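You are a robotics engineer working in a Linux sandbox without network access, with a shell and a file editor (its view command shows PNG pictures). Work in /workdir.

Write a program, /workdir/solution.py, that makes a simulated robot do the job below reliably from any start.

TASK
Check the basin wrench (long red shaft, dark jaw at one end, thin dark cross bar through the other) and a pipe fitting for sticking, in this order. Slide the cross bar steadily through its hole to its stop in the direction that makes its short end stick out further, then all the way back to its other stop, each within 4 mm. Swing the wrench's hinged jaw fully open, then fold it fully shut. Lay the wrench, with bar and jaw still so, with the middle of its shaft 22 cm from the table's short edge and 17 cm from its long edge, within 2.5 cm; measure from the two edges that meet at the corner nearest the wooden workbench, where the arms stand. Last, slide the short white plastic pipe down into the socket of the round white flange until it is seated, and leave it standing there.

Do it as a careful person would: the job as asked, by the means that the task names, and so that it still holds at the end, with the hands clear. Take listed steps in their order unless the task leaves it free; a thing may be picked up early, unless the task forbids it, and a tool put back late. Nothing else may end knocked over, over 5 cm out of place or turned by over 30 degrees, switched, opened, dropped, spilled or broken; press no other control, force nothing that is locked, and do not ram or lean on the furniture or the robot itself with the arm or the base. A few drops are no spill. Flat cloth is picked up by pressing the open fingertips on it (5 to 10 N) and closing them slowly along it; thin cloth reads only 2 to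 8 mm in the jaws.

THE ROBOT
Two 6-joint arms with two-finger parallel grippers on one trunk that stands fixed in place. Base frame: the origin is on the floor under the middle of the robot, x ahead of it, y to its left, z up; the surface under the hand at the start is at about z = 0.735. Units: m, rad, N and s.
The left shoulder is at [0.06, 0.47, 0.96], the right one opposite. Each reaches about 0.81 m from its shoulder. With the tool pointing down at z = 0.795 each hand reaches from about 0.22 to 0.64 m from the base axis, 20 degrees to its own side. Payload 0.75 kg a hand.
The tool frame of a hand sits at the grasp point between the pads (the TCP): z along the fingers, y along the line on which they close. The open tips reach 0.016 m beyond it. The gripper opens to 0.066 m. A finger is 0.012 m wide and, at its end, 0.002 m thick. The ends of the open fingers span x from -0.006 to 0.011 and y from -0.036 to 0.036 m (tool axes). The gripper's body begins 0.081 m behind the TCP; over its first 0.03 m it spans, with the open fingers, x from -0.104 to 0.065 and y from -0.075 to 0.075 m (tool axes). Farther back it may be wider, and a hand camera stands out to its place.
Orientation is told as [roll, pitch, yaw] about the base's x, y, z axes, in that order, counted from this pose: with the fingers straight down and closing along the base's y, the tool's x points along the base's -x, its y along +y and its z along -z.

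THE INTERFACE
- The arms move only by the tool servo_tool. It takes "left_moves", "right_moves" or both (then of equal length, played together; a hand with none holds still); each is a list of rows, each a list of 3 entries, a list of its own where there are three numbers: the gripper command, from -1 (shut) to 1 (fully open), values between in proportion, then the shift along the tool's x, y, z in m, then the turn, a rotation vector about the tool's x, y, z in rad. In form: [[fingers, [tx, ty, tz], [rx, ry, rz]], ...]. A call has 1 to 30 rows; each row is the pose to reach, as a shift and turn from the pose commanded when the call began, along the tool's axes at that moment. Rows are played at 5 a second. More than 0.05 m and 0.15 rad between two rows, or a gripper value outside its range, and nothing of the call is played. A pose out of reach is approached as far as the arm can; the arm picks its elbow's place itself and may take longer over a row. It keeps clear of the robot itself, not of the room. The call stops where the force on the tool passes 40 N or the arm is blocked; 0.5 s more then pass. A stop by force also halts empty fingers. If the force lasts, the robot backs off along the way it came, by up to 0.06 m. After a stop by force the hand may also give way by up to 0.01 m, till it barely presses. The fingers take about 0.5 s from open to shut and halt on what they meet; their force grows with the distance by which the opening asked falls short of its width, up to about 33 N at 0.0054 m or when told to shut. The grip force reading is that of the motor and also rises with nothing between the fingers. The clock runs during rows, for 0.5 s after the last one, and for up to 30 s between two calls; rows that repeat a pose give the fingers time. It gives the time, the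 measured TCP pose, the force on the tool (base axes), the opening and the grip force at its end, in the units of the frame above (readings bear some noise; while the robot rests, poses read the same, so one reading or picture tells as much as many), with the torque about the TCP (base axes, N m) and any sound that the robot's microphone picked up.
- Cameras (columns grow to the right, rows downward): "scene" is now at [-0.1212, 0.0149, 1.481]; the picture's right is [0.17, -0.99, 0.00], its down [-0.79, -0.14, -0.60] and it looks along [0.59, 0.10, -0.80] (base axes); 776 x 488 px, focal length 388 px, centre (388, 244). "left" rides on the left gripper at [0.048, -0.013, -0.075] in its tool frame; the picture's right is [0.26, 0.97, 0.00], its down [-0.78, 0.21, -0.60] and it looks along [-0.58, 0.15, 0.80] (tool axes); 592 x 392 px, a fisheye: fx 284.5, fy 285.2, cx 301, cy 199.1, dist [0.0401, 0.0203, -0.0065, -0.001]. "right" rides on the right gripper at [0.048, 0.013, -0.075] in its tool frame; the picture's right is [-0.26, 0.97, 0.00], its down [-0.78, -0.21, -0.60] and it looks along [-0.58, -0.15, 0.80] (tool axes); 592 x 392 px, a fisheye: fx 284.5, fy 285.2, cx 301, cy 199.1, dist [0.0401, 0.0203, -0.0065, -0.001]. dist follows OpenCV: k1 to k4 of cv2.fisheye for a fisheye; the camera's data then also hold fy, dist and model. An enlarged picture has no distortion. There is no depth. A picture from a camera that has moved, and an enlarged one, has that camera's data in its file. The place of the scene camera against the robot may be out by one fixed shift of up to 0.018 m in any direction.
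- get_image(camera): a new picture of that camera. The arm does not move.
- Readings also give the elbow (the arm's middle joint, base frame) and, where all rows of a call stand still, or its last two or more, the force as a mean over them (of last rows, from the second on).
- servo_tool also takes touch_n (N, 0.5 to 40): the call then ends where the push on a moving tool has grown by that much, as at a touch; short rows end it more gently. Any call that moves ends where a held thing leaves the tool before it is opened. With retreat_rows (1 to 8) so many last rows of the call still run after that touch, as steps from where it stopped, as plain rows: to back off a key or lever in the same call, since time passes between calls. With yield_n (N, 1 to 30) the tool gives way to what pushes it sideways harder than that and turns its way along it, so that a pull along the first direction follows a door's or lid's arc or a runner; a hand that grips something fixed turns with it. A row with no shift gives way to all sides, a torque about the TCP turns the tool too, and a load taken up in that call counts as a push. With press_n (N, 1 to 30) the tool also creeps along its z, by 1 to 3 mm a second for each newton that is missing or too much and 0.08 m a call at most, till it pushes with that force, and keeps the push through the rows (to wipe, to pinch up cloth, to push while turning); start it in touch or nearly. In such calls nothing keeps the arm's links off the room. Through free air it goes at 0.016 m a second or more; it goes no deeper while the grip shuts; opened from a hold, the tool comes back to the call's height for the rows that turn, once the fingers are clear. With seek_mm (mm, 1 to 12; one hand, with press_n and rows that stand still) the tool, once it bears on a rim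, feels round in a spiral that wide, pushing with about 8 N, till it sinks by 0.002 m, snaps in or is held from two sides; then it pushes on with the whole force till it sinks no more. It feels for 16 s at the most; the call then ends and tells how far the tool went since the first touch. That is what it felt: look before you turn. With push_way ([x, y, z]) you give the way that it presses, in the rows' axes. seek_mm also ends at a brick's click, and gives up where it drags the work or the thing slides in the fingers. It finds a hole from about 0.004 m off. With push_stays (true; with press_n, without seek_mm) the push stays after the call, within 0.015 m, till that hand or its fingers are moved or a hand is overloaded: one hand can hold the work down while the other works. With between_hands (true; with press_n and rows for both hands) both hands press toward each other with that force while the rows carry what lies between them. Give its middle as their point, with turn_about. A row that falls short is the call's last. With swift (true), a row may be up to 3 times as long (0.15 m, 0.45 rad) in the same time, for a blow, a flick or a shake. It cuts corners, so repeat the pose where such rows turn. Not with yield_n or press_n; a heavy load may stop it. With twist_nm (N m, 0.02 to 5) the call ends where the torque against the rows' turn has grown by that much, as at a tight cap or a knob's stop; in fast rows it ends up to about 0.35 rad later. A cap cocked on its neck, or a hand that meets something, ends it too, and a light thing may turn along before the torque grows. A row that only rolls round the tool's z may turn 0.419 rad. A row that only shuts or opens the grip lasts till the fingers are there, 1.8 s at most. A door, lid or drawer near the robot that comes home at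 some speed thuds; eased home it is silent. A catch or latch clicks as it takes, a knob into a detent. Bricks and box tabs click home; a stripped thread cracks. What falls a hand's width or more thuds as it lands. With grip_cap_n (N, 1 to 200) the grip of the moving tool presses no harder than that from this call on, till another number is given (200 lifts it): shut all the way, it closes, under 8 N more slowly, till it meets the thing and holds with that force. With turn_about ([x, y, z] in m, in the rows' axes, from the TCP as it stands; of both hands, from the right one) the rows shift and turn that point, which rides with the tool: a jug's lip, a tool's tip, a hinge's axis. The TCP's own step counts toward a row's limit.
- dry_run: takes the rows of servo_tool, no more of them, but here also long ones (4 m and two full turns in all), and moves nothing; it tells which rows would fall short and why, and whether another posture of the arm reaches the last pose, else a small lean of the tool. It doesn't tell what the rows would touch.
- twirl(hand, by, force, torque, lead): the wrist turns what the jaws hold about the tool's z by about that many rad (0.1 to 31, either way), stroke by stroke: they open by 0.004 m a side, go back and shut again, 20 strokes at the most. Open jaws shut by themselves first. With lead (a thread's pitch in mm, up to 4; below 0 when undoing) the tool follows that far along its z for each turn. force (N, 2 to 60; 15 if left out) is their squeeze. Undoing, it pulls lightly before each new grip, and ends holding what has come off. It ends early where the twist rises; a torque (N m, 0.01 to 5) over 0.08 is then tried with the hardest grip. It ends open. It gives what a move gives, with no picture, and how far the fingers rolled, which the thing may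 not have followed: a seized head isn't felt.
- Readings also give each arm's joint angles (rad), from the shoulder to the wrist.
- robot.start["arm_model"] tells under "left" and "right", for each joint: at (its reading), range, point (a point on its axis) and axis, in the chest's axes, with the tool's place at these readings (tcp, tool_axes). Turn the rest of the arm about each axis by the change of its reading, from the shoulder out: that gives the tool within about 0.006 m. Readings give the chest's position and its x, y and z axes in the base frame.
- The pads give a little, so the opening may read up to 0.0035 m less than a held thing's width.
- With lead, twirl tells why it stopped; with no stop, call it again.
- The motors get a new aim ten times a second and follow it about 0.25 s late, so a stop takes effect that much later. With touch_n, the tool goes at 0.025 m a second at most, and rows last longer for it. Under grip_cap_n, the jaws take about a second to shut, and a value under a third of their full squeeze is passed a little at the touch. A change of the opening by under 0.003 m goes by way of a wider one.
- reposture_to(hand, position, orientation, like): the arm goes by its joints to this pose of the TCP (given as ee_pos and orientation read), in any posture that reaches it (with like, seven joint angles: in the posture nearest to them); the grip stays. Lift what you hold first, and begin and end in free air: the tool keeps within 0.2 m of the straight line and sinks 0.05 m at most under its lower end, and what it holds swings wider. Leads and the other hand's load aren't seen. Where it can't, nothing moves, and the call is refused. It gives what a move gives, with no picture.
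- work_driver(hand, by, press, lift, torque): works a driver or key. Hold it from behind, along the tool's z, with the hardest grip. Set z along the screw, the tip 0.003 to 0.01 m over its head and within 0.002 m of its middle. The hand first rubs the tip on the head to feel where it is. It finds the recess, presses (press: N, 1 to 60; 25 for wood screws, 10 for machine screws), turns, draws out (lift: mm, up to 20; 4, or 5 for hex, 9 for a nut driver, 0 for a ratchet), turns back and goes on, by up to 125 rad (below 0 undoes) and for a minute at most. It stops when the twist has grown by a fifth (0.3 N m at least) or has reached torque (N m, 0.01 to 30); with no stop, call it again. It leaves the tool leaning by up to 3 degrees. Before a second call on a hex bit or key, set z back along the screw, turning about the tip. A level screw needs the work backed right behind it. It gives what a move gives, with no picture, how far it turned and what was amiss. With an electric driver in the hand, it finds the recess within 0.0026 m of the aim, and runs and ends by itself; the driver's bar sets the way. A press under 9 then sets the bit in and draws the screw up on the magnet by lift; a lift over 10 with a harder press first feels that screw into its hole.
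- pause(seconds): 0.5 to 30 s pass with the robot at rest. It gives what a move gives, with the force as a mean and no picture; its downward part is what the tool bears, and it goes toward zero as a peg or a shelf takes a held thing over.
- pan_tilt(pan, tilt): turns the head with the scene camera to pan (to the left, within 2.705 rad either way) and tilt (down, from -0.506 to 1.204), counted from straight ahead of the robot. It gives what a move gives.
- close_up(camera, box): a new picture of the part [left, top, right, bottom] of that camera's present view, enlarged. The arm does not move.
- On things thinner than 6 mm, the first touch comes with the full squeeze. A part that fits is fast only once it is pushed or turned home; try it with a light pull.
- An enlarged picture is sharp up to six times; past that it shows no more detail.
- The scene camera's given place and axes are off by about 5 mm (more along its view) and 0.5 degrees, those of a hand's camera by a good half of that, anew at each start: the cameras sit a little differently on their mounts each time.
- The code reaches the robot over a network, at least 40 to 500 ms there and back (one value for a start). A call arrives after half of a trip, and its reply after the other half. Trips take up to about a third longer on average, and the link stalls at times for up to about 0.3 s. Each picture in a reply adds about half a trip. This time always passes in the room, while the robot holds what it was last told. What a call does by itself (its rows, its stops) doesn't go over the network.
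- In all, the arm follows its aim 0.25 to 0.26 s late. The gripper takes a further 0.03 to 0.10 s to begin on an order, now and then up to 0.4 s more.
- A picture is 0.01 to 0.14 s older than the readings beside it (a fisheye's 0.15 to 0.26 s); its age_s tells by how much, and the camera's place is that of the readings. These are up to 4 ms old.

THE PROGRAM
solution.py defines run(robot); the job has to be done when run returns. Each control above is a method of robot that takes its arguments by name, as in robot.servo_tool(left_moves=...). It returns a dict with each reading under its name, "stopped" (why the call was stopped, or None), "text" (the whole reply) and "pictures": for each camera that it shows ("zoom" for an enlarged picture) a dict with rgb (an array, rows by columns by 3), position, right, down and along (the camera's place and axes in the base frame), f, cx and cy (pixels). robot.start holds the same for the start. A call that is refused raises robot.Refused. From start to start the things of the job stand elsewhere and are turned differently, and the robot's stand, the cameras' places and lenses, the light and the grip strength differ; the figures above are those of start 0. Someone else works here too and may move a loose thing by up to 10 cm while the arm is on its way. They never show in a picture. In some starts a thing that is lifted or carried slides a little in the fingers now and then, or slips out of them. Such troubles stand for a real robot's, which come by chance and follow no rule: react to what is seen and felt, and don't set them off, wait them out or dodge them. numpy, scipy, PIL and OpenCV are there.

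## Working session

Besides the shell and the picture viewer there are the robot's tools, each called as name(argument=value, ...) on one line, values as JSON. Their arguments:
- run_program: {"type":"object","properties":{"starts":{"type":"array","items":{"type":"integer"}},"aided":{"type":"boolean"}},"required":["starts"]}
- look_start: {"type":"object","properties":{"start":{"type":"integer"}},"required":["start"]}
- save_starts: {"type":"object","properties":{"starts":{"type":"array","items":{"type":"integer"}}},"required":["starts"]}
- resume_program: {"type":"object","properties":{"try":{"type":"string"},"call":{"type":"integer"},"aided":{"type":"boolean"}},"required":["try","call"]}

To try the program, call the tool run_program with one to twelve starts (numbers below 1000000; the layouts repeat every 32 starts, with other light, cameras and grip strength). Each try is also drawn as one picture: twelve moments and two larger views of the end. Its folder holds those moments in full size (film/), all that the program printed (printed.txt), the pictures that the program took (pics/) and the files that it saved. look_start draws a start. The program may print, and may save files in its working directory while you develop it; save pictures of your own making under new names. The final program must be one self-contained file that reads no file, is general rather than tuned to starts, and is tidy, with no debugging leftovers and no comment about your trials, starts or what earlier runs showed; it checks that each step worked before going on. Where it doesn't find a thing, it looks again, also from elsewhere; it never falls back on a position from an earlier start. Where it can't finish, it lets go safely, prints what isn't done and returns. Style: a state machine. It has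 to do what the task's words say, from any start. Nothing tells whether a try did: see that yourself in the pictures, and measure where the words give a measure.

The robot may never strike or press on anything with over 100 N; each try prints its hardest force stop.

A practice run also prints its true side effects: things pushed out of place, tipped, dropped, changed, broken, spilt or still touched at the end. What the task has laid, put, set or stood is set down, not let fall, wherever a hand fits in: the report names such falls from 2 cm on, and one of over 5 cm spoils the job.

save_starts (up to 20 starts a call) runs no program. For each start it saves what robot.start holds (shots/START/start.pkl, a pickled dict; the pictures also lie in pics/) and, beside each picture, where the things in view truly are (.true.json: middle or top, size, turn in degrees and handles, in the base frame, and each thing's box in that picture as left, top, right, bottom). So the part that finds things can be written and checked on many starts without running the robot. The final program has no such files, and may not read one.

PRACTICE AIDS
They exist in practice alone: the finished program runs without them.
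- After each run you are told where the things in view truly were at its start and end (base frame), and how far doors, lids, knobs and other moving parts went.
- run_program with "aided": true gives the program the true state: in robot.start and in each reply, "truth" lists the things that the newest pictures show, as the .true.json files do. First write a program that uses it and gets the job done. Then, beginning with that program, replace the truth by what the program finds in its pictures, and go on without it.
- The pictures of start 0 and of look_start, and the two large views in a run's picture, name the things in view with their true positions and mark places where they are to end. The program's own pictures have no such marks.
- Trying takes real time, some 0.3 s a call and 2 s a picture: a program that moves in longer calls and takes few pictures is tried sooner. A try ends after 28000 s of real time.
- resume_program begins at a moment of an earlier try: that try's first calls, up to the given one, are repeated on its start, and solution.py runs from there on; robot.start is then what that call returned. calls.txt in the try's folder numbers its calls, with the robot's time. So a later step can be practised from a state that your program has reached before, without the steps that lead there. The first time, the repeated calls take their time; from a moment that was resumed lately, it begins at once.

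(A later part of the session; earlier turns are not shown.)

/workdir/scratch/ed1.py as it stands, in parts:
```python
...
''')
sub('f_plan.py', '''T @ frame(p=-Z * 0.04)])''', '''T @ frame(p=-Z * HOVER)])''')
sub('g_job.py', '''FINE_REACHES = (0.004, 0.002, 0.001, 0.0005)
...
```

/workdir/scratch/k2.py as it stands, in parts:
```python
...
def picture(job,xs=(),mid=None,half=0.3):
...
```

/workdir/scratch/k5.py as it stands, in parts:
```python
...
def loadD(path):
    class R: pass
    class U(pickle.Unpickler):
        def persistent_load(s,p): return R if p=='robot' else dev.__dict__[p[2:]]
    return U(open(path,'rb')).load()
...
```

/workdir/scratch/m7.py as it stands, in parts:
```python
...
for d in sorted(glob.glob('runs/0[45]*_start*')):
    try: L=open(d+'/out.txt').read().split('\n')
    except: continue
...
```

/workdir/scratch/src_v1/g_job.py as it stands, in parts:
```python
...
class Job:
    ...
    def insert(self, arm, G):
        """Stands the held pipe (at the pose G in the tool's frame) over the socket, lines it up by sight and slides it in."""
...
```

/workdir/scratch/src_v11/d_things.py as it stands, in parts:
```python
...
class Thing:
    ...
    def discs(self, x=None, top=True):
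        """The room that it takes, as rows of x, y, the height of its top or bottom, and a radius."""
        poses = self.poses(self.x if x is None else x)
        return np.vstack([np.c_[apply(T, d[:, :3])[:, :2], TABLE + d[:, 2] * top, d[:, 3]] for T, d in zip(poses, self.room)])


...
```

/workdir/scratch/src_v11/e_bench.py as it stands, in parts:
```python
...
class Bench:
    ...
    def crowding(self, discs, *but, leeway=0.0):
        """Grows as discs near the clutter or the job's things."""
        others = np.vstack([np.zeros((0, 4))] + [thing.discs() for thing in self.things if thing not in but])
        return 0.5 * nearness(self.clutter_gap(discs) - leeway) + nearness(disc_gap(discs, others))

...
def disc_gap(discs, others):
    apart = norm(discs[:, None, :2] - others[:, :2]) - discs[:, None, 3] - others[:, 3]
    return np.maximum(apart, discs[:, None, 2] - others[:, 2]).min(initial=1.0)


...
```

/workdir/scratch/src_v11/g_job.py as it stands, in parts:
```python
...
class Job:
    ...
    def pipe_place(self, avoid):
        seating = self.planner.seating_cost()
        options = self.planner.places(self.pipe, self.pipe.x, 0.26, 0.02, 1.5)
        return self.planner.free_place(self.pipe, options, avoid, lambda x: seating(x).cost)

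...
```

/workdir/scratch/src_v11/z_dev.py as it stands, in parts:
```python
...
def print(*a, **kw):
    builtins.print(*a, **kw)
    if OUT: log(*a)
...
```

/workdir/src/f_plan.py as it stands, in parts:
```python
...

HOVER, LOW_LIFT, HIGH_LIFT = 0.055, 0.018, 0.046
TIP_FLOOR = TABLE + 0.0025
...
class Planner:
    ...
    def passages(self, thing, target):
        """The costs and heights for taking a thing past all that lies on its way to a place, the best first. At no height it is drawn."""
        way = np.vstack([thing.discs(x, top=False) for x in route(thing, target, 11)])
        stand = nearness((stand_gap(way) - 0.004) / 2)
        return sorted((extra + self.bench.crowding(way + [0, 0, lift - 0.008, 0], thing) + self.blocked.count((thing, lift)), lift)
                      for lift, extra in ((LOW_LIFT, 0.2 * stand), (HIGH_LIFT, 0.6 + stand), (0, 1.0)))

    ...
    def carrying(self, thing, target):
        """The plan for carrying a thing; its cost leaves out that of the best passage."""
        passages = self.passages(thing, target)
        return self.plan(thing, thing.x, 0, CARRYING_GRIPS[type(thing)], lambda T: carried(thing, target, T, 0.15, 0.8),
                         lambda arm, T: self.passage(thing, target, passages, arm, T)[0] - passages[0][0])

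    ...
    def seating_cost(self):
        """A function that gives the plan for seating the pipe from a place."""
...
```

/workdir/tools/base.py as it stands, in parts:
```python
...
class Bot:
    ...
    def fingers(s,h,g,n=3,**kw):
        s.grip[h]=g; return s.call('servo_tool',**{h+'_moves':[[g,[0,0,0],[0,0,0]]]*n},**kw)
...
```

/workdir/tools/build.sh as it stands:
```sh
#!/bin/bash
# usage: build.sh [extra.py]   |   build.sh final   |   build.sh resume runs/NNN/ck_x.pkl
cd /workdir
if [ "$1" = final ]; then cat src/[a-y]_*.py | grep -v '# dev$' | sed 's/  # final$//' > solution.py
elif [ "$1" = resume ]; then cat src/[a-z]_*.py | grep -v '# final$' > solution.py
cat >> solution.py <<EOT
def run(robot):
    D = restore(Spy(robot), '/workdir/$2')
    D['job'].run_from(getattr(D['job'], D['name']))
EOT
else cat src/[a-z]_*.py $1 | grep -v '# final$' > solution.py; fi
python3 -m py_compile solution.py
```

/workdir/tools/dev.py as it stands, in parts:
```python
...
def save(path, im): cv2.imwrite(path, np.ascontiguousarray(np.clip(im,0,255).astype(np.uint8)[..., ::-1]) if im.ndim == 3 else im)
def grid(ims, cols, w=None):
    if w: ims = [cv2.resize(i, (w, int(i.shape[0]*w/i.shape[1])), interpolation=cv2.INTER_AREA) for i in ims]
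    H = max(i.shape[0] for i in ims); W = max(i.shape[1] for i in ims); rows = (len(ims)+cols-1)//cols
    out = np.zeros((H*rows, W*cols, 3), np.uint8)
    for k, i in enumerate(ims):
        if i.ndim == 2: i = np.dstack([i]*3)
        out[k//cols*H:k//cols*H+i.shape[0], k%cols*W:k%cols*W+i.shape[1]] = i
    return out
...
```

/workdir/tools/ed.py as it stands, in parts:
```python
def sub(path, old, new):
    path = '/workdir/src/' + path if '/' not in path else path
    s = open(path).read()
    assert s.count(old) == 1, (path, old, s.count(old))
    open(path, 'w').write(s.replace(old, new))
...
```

```bash
cd /workdir && grep -H -B2 -A2 'Trouble: the .* arm was stopped' runs/0[3-6]*/out.txt | grep -i -B2 -A2 'left the\|slip\|lost\|no longer\|leaves' | sed 's#runs/##; s#/out.txt##' | cut -c1-210 | head -120; echo; grep -h 'carried' runs/0[3-6]*/out.txt | grep -o 'W [0-9]*,-\?[0-9]*,7[6-9][0-9] y-\?[0-9]* t[0-9]*' | awk '{print $4}' | sort | uniq -c
```

```text
032_start4-   held 0.0168 [ 0.8  0.5 -0.4 -1.5  2.8 -1.9] W 351,80,745 y49 t0 | 0.0013 | 0.1 | P 368,-37,746 y60 t0 | F 447,71,751 y38 t0
032_start4-   lifted 0.018 [  2.8  -4.7  12.4 -22.8 -16.9  -2. ] W 352,79,745 y50 t0 | 0.0013 | -0.0 | P 368,-37,746 y60 t0 | F 447,71,751 y38 t0
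032_start4:Trouble: the left arm was stopped: stopped in row 1 (left hand): the held thing left the tool; the commanded pose is now the measured one
032_start4-== recover W 352,79,745 y50 t0 | 0.0013 | -0.0 | P 368,-37,746 y60 t0 | F 447,71,751 y38 t0
032_start4-== survey W 352,79,745 y50 t0 | 0.0013 | -0.0 | P 368,-37,746 y60 t0 | F 447,71,751 y38 t0
--
046_start156-   held 0.0167 [-1.3 -0.5 -0.7 -1.1  3.4  2. ] W 457,370,745 y6 t0 | 0.0 | 0.0 | P 297,299,746 y-49 t0 | F 461,283,751 y-166 t0
046_start156-   lifted 0.046 [ 1.  -0.7 -0.9 -0.6 -0.5 -4.8] W 460,370,763 y6 t1 | 0.0 | -0.0 | P 297,299,746 y-49 t0 | F 461,283,751 y-166 t0
046_start156:Trouble: the left arm was stopped: stopped in row 1 (left hand): the held thing left the tool; the commanded pose is now the measured one
046_start156-== recover W 460,372,745 y6 t0 | 0.0007 | 0.0 | P 297,299,746 y-49 t0 | F 461,283,751 y-166 t0
046_start156-== survey W 460,372,745 y6 t0 | 0.0007 | 0.0 | P 297,299,746 y-49 t0 | F 461,283,751 y-166 t0
--
048_start102-   down [-0.2  0.7 -0.   0.  -3.2  3.5]
048_start102-   held 0.02 [ 0.   0.7 -0.1 -0.1 -3.1  4.5] W 409,43,745 y71 t0 | 0.0002 | 0.0 | P 414,-104,746 y50 t1 | F 472,29,751 y-49 t0
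048_start102:Trouble: the right arm was stopped: stopped in row 7 (right hand): the held thing left the tool; the commanded pose is now the measured one
048_start102-== recover W 409,43,745 y71 t0 | 0.0002 | 0.0 | P 411,-98,746 y50 t19 | F 472,29,751 y-49 t0
048_start102-== survey W 409,43,745 y71 t0 | 0.0002 | 0.0 | P 411,-98,746 y50 t19 | F 472,29,751 y-49 t0
--
048_start188-   held 0.017 [ 1.4 -2.1 -0.2 -0.8 -6.8  4.9] W 428,443,745 y1 t0 | 0.0006 | -0.0 | P 297,299,746 y-49 t0 | F 461,283,751 y-166 t0
048_start188-   lifted 0.018 [ 0.9 -0.5 -1.3 -1.3 -4.2  2.1] W 427,444,762 y1 t0 | 0.0006 | -0.0 | P 297,299,746 y-49 t0 | F 461,283,751 y-166 t0
048_start188:Trouble: the left arm was stopped: stopped in row 11 (left hand): the held thing left the tool; the commanded pose is now the measured one
048_start188-== recover W 428,385,745 y1 t0 | 0.0007 | 0.1 | P 297,299,746 y-49 t0 | F 461,283,751 y-166 t0
048_start188-== survey W 428,385,745 y1 t0 | 0.0007 | 0.1 | P 297,299,746 y-49 t0 | F 461,283,751 y-166 t0
--
048_start80-   held 0.0168 [ 0.6 -0.6  0.2 -1.9 -4.2 -0.6] W 412,105,745 y59 t0 | 0.0 | 0.0 | P 456,-153,746 y33 t0 | F 439,-70,751 y-21 t0
048_start80-   lifted 0.018 [  2.6  -4.9  11.2 -17.9 -20.3  -0.6] W 411,104,745 y58 t0 | 0.0005 | -0.0 | P 456,-153,746 y33 t0 | F 439,-70,751 y-21 t0
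048_start80:Trouble: the left arm was stopped: stopped in row 2 (left hand): the held thing left the tool; the commanded pose is now the measured one
048_start80-== recover W 411,104,745 y58 t0 | 0.0005 | -0.0 | P 456,-153,746 y33 t0 | F 439,-70,751 y-21 t0
048_start80-== survey W 411,104,745 y58 t0 | 0.0005 | -0.0 | P 456,-153,746 y33 t0 | F 439,-70,751 y-21 t0
--
048_start97-   down [ 1.  -0.5  0.6 -4.1 -5.1 -1.5]
048_start97-   held 0.02 [ 1.4 -0.8  0.5 -6.1 -7.6  0.1] W 376,78,745 y57 t0 | 0.0 | 0.1 | P 359,-77,746 y88 t2 | F 444,57,751 y164 t0
048_start97:Trouble: the left arm was stopped: stopped in row 7 (left hand): the held thing left the tool; the commanded pose is now the measured one
048_start97-== recover W 376,78,745 y57 t0 | 0.0 | 0.1 | P 361,-76,745 y90 t21 | F 444,57,751 y164 t0
048_start97-== survey W 376,78,745 y57 t0 | 0.0 | 0.1 | P 361,-76,745 y90 t21 | F 444,57,751 y164 t0
--
055_start222-Trouble: the basin wrench caught on something
055_start222-== recover W 377,83,745 y49 t0 | 0.0003 | -0.0 | P 382,-68,746 y14 t0 | F 476,62,751 y-45 t0
055_start222:Trouble: the left arm was stopped: stopped in row 1 (left hand): the held thing left the tool; the commanded pose is now the measured one
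055_start222-== recover W 377,83,745 y49 t0 | 0.0003 | -0.0 | P 382,-68,746 y14 t0 | F 476,62,751 y-45 t0
055_start222-== survey W 377,83,745 y49 t0 | 0.0003 | -0.0 | P 382,-68,746 y14 t0 | F 476,62,751 y-45 t0
--
055_start227-   held 0.0171 [ 0.7 -0.6 -0.1 -1.1 -2.7  1.8] W 414,152,745 y46 t0 | 0.0005 | -0.0 | P 429,-156,746 y11 t0 | F 412,-39,751 y46 t0
055_start227-   lifted 0.046 [-0.1 -0.2 -0.1 -6.4 -1.3  5.7] W 413,152,763 y46 t0 | 0.0005 | 0.0 | P 429,-156,746 y11 t0 | F 412,-39,751 y46 t0
055_start227:Trouble: the left arm was stopped: stopped in row 13 (left hand): the held thing left the tool; the commanded pose is now the measured one
055_start227-== recover W 417,81,745 y28 t0 | 0.0015 | 0.1 | P 429,-156,746 y11 t0 | F 412,-39,751 y46 t0
055_start227-== survey W 417,81,745 y28 t0 | 0.0015 | 0.1 | P 429,-156,746 y11 t0 | F 412,-39,751 y46 t0

     59 t0
     53 t1
      3 t10
      1 t2
      1 t3
      3 t6
      2 t9
```

```bash
cd /workdir && ls runs/061_start341 runs/060_start330 | head -40; cat runs/061_start341/printed.txt runs/060_start330/printed.txt runs/062_start362/printed.txt; cat tools/brief.sh
```

```text
runs/060_start330:
calls.txt
film
film.png
pics
printed.txt
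solution.py

runs/061_start341:
calls.txt
film
film.png
pics
printed.txt
solution.py
Trouble: the basin wrench caught on something
Trouble: the left arm was stopped: stopped in row 1 (left hand): the held thing left the tool; the commanded pose is now the measured one
The job is done.
Trouble: the left arm was stopped: stopped in row 2 (left hand): the held thing left the tool; the commanded pose is now the measured one
Trouble: the left arm was stopped: stopped in row 1 (left hand): the held thing left the tool; the commanded pose is now the measured one
Trouble: the right arm was stopped: stopped in row 9 (right hand): the held thing left the tool; the commanded pose is now the measured one
Trouble: the fingers missed the white pipe
The job is done.
Trouble: the basin wrench is not where it was
Trouble: the left arm was stopped: stopped in row 11 (left hand): the held thing left the tool; the commanded pose is now the measured one
The job is done.
#!/bin/bash
for d in "$@"; do for r in /workdir/runs/$d*; do echo -n "$(basename $r): "; grep -E "^(==|Trouble|plan|room|berth|Not|The job|Traceback|.*Error)" $r/out.txt | awk '/^==/{sub("slide_bar_","",$2); printf "%s ",$2;next} /^plan/{for(i=2;i<=NF;i++) if($i=="left"||$i=="right"){printf "(%s %s%s) ",substr($2,1,1),$(i-1),substr($i,1,1)};next} /^(berth|room)/{printf "[%s %s] ",$1,$2;next} {printf "<%s> ",substr($0,1,110)}' | sed 's/set_up calibrate survey//'; echo; done; done
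```

```bash
cd /workdir && python3 - <<'EOF'
import sys; sys.path.insert(0,'tools')
from ed import *
sub('f_plan.py', "HOVER, LOW_LIFT, HIGH_LIFT = 0.055, 0.018, 0.046", "HOVER, LOW_LIFT, HIGH_LIFT, BOSS_LIFT = 0.055, 0.018, 0.046, 0.064")
sub('f_plan.py', '''the best first. At no height it is drawn."""
        way =''', '''the best first. At no height it is drawn.
        The long wrench passes higher over the flange's boss, for an end may dip in the fingers."""
        way =''')
sub('f_plan.py', """        return sorted((extra + self.bench.crowding(way""", """        over_boss = thing is self.bench.wrench and disc_gap(way, self.bench.flange.discs()[1:]) < 0.004
        return sorted((extra + self.bench.crowding(way""")
sub('f_plan.py', "(HIGH_LIFT, 0.6 + stand)", "(BOSS_LIFT if over_boss else HIGH_LIFT, 0.6 + stand)")
EOF
R=$(ls -d runs/05[458]_* | sed 's#runs/##'); (timeout 570 python3 scratch/k9.py scratch/a.png $(echo $R | cut -d' ' -f1-18) > scratch/c1.txt 2>&1 & timeout 570 python3 scratch/k9.py scratch/b.png $(echo $R | cut -d' ' -f19-) > scratch/c2.txt 2>&1; wait); cat scratch/c1.txt scratch/c2.txt > scratch/c.txt; diff scratch/b.txt scratch/c.txt | grep '^>'; grep -c 'lift 46' scratch/c.txt; wc -l scratch/c.txt; ls runs/065_start310/ck*
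```

```text
> start214 out 0.11 back 0.20 jaw 0.00 berth 2.48 (4,0) y114 gap 20 <f 0.22r pass 0.00 lift 18 d -24,-8,0> <b 0.16l pass 0.60 lift 64 d 76,-81,68> pipe 5.57
> start278 out 0.10 back 0.20 jaw 0.00 berth 2.49 (4,0) y115 gap 20 <f 0.21r pass 0.00 lift 18 d -24,-8,0> <b 0.15l pass 0.60 lift 64 d 75,-80,68> pipe 5.64
11
36 scratch/c.txt
runs/065_start310/ck_050_survey.pkl
runs/065_start310/ck_056_slide_bar_out.pkl
runs/065_start310/ck_070_slide_bar_back.pkl
runs/065_start310/ck_084_swing_jaw.pkl
runs/065_start310/ck_097_survey.pkl
runs/065_start310/ck_105_swing_jaw.pkl
runs/065_start310/ck_121_lay_wrench.pkl
runs/065_start310/ck_159_check_wrench.pkl
runs/065_start310/ck_162_survey.pkl
runs/065_start310/ck_169_seat_pipe.pkl
runs/065_start310/ck_188_seat_pipe.pkl
runs/065_start310/ck_199_find_socket.pkl
runs/065_start310/ck_201_enter_socket.pkl
runs/065_start310/ck_206_push_home.pkl
runs/065_start310/ck_215_check_all.pkl
```

```bash
cd /workdir && cat > scratch/n2.py <<'EOF'
import sys; sys.path.insert(0,'tools'); sys.path.insert(0,'scratch')
from k5 import *
ims=[]
for f in sys.argv[1:]:
    D=loadD(f); job=D['job']; p=job.planner; pipe=job.pipe; p.tried=[]; b=job.bench
    plan=p.seating_cost()(pipe.x); c,pl=job.pipe_place(np.zeros((0,4)))
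    print(f,'direct %.2f'%plan.cost,'place %.2f'%c,pl.round(3),p.passages(pipe,pl),'carry %.2f'%p.carrying(pipe,pl).cost,'then %.2f'%p.seating_cost()(pl).cost,'gap %.3f'%disc_gap(pipe.discs(pl,top=False),job.wrench.discs()), job.wrench.x.round(3))
    ims.append(picture(job,[(pipe,pipe.x),(pipe,pl),(job.wrench,job.wrench.x),(job.flange,job.flange.x)],mid=np.array([0.45,-0.02]),half=0.2))
save('scratch/o.png',grid(ims,3,500))
EOF
python3 scratch/n2.py runs/065_start310/ck_169_seat_pipe.pkl $(ls runs/065_start278/ck*seat_pipe.pkl | head -1) $(ls runs/065_start214/ck*seat_pipe.pkl | head -1); for s in 278 214 246; do grep -A12 -m1 '== seat_pipe' runs/065_start$s/out.txt | grep -v 'down\|track' | cut -c1-200; done; tools/build.sh resume runs/065_start310/ck_121_lay_wrench.pkl
```

```text
runs/065_start310/ck_169_seat_pipe.pkl direct 5.45 place 3.28 [ 0.462 -0.11   0.746  0.281] [(0.0, 0.018), (0.6, 0.046), (1.0, 0)] carry 2.12 then 0.89 gap 0.014 [ 0.418  0.053  0.744  1.994 -0.02  -0.028]
runs/065_start278/ck_149_seat_pipe.pkl direct 7.08 place 4.39 [ 0.519 -0.025  0.746  1.882] [(np.float64(0.001335999551096053), 0.018), (0.6, 0.046), (np.float64(1.001335999551096), 0)] carry 2.81 then 1.12 gap 0.017 [ 0.418  0.045  0.744  2.026  0.001 -0.005]
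runs/065_start214/ck_162_seat_pipe.pkl direct 6.32 place 3.02 [ 0.512 -0.012  0.746  1.873] [(np.float64(0.01065529046754258), 0.018), (0.6, 0.046), (np.float64(1.0106552904675425), 0)] carry 1.99 then 0.69 gap 0.014 [ 0.426  0.041  0.744  1.978  0.    -0.009]
== seat_pipe W 421,35,745 y116 t0 | 0.0 | -0.0 | P 523,-75,746 y51 t0 | F 375,-20,751 y43 t0
plan white pipe 0 2.81 right [ 45.  63.  47. -19.  52.   2.]
   held 0.0206 [ 1.4 -0.6  0.7 -2.8 -3.3  1.4] W 421,35,745 y116 t0 | 0.0 | -0.0 | P 524,-76,746 y49 t0 | F 375,-20,751 y43 t0
   lifted 0.018 [ 0.4  0.6 -0.2  0.4 -5.8  1.2] W 421,35,745 y116 t0 | 0.0 | -0.0 | P 523,-74,763 y49 t1 | F 375,-20,751 y43 t0
   carried [ 0.6 -0.5  0.2  3.1  1.3 -0.9] 0.0206 W 421,35,745 y116 t0 | 0.0 | -0.0 | P 521,-32,764 y107 t1 | F 375,-20,751 y43 t0
   set [ 0.9  1.1  0.5  3.1 -6.1 -2.6] W 421,35,745 y116 t0 | 0.0 | -0.0 | P 521,-30,746 y107 t0 | F 375,-20,751 y43 t0
== seat_pipe W 421,35,745 y116 t0 | 0.0 | -0.0 | P 520,-29,746 y107 t0 | F 375,-20,751 y43 t0
plan white pipe 0 1.02 left [ 41.  60.  61.  42.  31. -64.]
== seat_pipe W 417,37,745 y114 t0 | 0.0 | 0.1 | P 523,-75,746 y51 t0 | F 372,-15,751 y42 t0
plan white pipe 0 1.99 right [ 45.  56.  62. -21.  45.   5.]
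   held 0.0203 [ 1.1  0.7  0.9  8.1 -3.4 -2.2] W 417,37,745 y114 t0 | 0.0 | 0.1 | P 524,-75,746 y51 t0 | F 372,-15,751 y42 t0
   lifted 0.018 [-0.9  0.9 -0.5  4.7  0.6 -0.2] W 417,37,745 y114 t0 | 0.0 | 0.1 | P 522,-75,764 y51 t0 | F 372,-15,751 y42 t0
   carried [ 0.3  1.4 -0.9 -0.8 -0.4  3.3] 0.0203 W 417,37,745 y114 t0 | 0.0 | 0.1 | P 505,-15,763 y108 t0 | F 372,-15,751 y42 t0
   set [ 0.3 -0.4 -0.3 -0.1 -2.2 -2. ] W 417,37,745 y114 t0 | 0.0 | 0.1 | P 504,-17,746 y108 t0 | F 372,-15,751 y42 t0
== seat_pipe W 417,37,745 y114 t0 | 0.0 | 0.1 | P 505,-17,746 y108 t0 | F 372,-15,751 y42 t0
plan white pipe 0 0.71 left [ 41.  56.  69.  47.  27. -68.]
== seat_pipe W 420,37,745 y115 t0 | 0.0007 | 0.6 | P 523,-75,746 y51 t0 | F 372,-18,751 y42 t0
plan white pipe 0 2.41 right [ 45.  56.  62. -21.  45.   5.]
   held 0.0206 [ 1.7 -0.6 -0.4  2.6 -2.7  3. ] W 420,37,745 y115 t0 | 0.0007 | 0.6 | P 524,-76,746 y50 t0 | F 372,-18,751 y42 t0
   lifted 0.018 [ 0.7  0.3 -0.2  0.8 -1.9 -2.3] W 420,37,745 y115 t0 | 0.0007 | 0.6 | P 524,-75,764 y50 t0 | F 372,-18,751 y42 t0
   carried [-1.4 -1.  -0.7 -5.3  1.8  2.3] 0.0199 W 420,37,745 y115 t0 | 0.0007 | 0.6 | P 506,-16,758 y119 t6 | F 372,-18,751 y42 t0
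   set [  1.9   1.4   5.1   9.1 -11.4   5.6] W 420,37,745 y115 t0 | 0.0007 | 0.6 | P 510,-14,746 y119 t7 | F 372,-18,751 y42 t0
== seat_pipe W 420,37,745 y115 t0 | 0.0007 | 0.6 | P 503,-18,745 y119 t54 | F 372,-18,751 y42 t0
plan white pipe 0 1.03 left [ 45.  56.  66.  17.  29. -29.]
```

View /workdir/scratch/o.png

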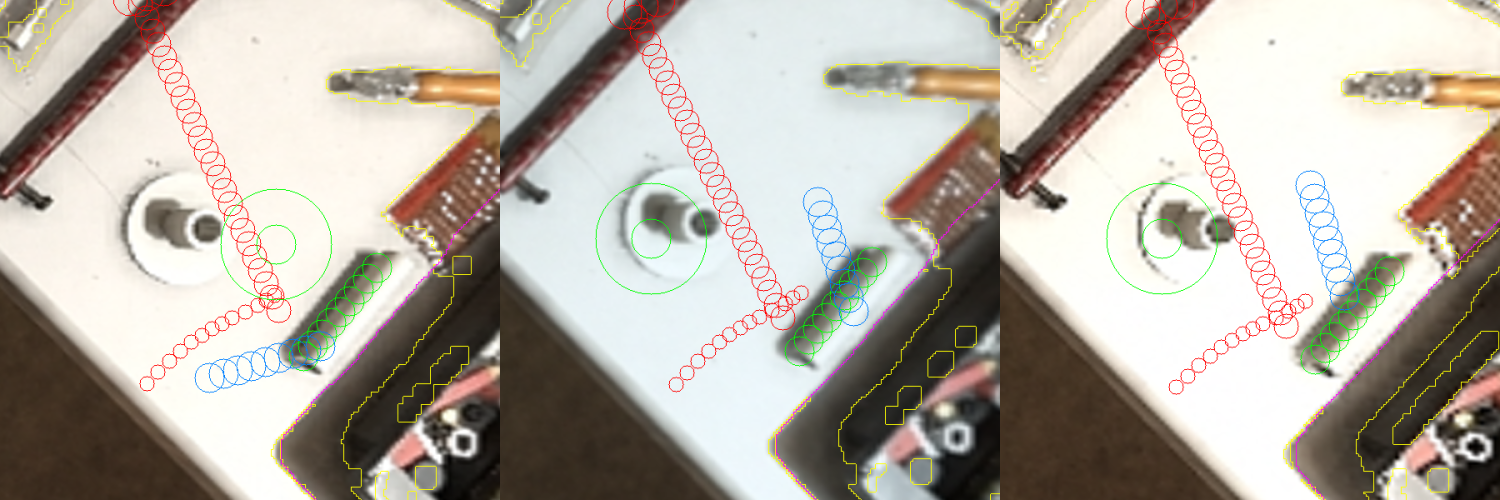

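resume_program(try="065_start310", call=121, aided=true)

```text
start 310: the program ran to its end; ended at 484 s after 98 calls; force stops 0; side effects: none; picture: runs/066_start310/film.png
truly, at the start (base frame, m): wrench cross bar middle [0.231, 0.05, 0.744], slid to 0.008 (shut 0.0, open 0.03); wrench jaw middle [0.45, 0.217, 0.746], turned to 0.2 degrees (shut 0.0, open 60.0); basin wrench middle [0.342, 0.121, 0.745], turned 46.0 degrees; white pipe stub middle [0.523, -0.075, 0.746], turned 51.0 degrees; socket flange middle [0.395, -0.008, 0.751], turned 43.0 degrees; bagged supply tube middle [0.379, 0.251, 0.745], turned 43.0 degrees; brad box middle [0.604, 0.317, 0.746], turned 108.0 degrees; rubber eraser block middle [0.552, -0.177, 0.747], turned 35.0 degrees; square key middle [0.58, -0.175, 0.742], turned -56.0 degrees; large roller wheel middle [0.537, 0.104, 0.747], turned to 0.7 degrees (shut 0.0, open 360.0); rubber stopper middle [0.574, -0.202, 0.746], turned 45.0 degrees; carpenter pencil middle [0.604, -0.139, 0.741], turned 27.0 degrees; steel coupler middle [0.604, -0.177, 0.744], turned 45.0 degrees; solder spool middle [0.681, 0.29, 0.756], turned 5.0 degrees; rubber washer middle [0.623, -0.156, 0.74], turned 45.0 degrees; midget wrench pouch middle [0.622, 0.021, 0.738], turned 44.0 degrees
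truly, at the end (base frame, m): wrench cross bar middle [0.434, -0.092, 0.744], slid to 0.0001 (shut 0.0, open 0.03); wrench jaw middle [0.376, 0.178, 0.746], turned to -0.0 degrees (shut 0.0, open 60.0); basin wrench middle [0.42, 0.04, 0.745], turned 113.0 degrees; folding table top [0.778, -0.141, 0.735], turned -45.0 degrees; white pipe stub middle [0.372, -0.021, 0.796], turned -3.0 degrees; socket flange middle [0.372, -0.021, 0.751], turned 42.0 degrees; bagged supply tube middle [0.379, 0.251, 0.745], turned 43.0 degrees
truly, parts that move: wrench cross bar slides from 0 (shut) to 30 (open) mm: 8 at the start, -0 to 30 on the way, 0.1 at the end; wrench jaw turns from 0 (shut) to 60 (open) degrees: 0.2 at the start, -0 to 60 on the way, -0 at the end; large roller wheel turns from 0 (shut) to 360 (open) degrees: 0.7 at the start, 0.7 to 0.7 on the way, 0.7 at the end; small roller wheel turns from 0 (shut) to 360 (open) degrees: 0.4 at the start, 0.4 to 0.4 on the way, 0.4 at the end
The job is done.
```

```bash
cd /workdir && grep 'lifted\|carried\|berth' runs/066_start310/out.txt | cut -c1-200; cp -r src scratch/src_v12; tools/build.sh
```

```text
berth 4.28 [4. 0.] 113.0
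   lifted 0.018 [ 0.  -1.  -1.9  0.6  4.9  0.4] W 323,83,745 y44 t0 | 0.0001 | 0.0 | P 523,-75,746 y51 t0 | F 394,-9,767 y43 t0
   carried [-0.1  0.7  0.5  6.3 -4.3  1.2] 0.0319 W 323,83,745 y44 t0 | 0.0001 | 0.0 | P 523,-75,746 y51 t0 | F 371,-13,770 y43 t1
   lifted 0.064 [ 0.9 -1.   0.5 -5.6 -6.2 -4.3] W 325,82,764 y44 t1 | 0.0001 | -0.0 | P 523,-75,746 y51 t0 | F 371,-13,751 y42 t0
   carried [-1.   0.1 -1.8  8.3  2.  -6.3] 0.0168 W 418,40,806 y113 t17 | 0.0001 | -0.0 | P 523,-75,746 y51 t0 | F 371,-13,751 y42 t0
   lifted 0.018 [ 0.3  0.4 -0.2 -1.6 -0.1 -0.9] W 420,40,745 y113 t0 | 0.0001 | -0.0 | P 523,-75,764 y50 t0 | F 371,-13,751 y42 t0
   carried [-0.4  0.2 -1.6 -1.2 -1.4  3.3] 0.0207 W 420,40,745 y113 t0 | 0.0001 | -0.0 | P 504,-14,762 y108 t0 | F 371,-13,751 y42 t0
```

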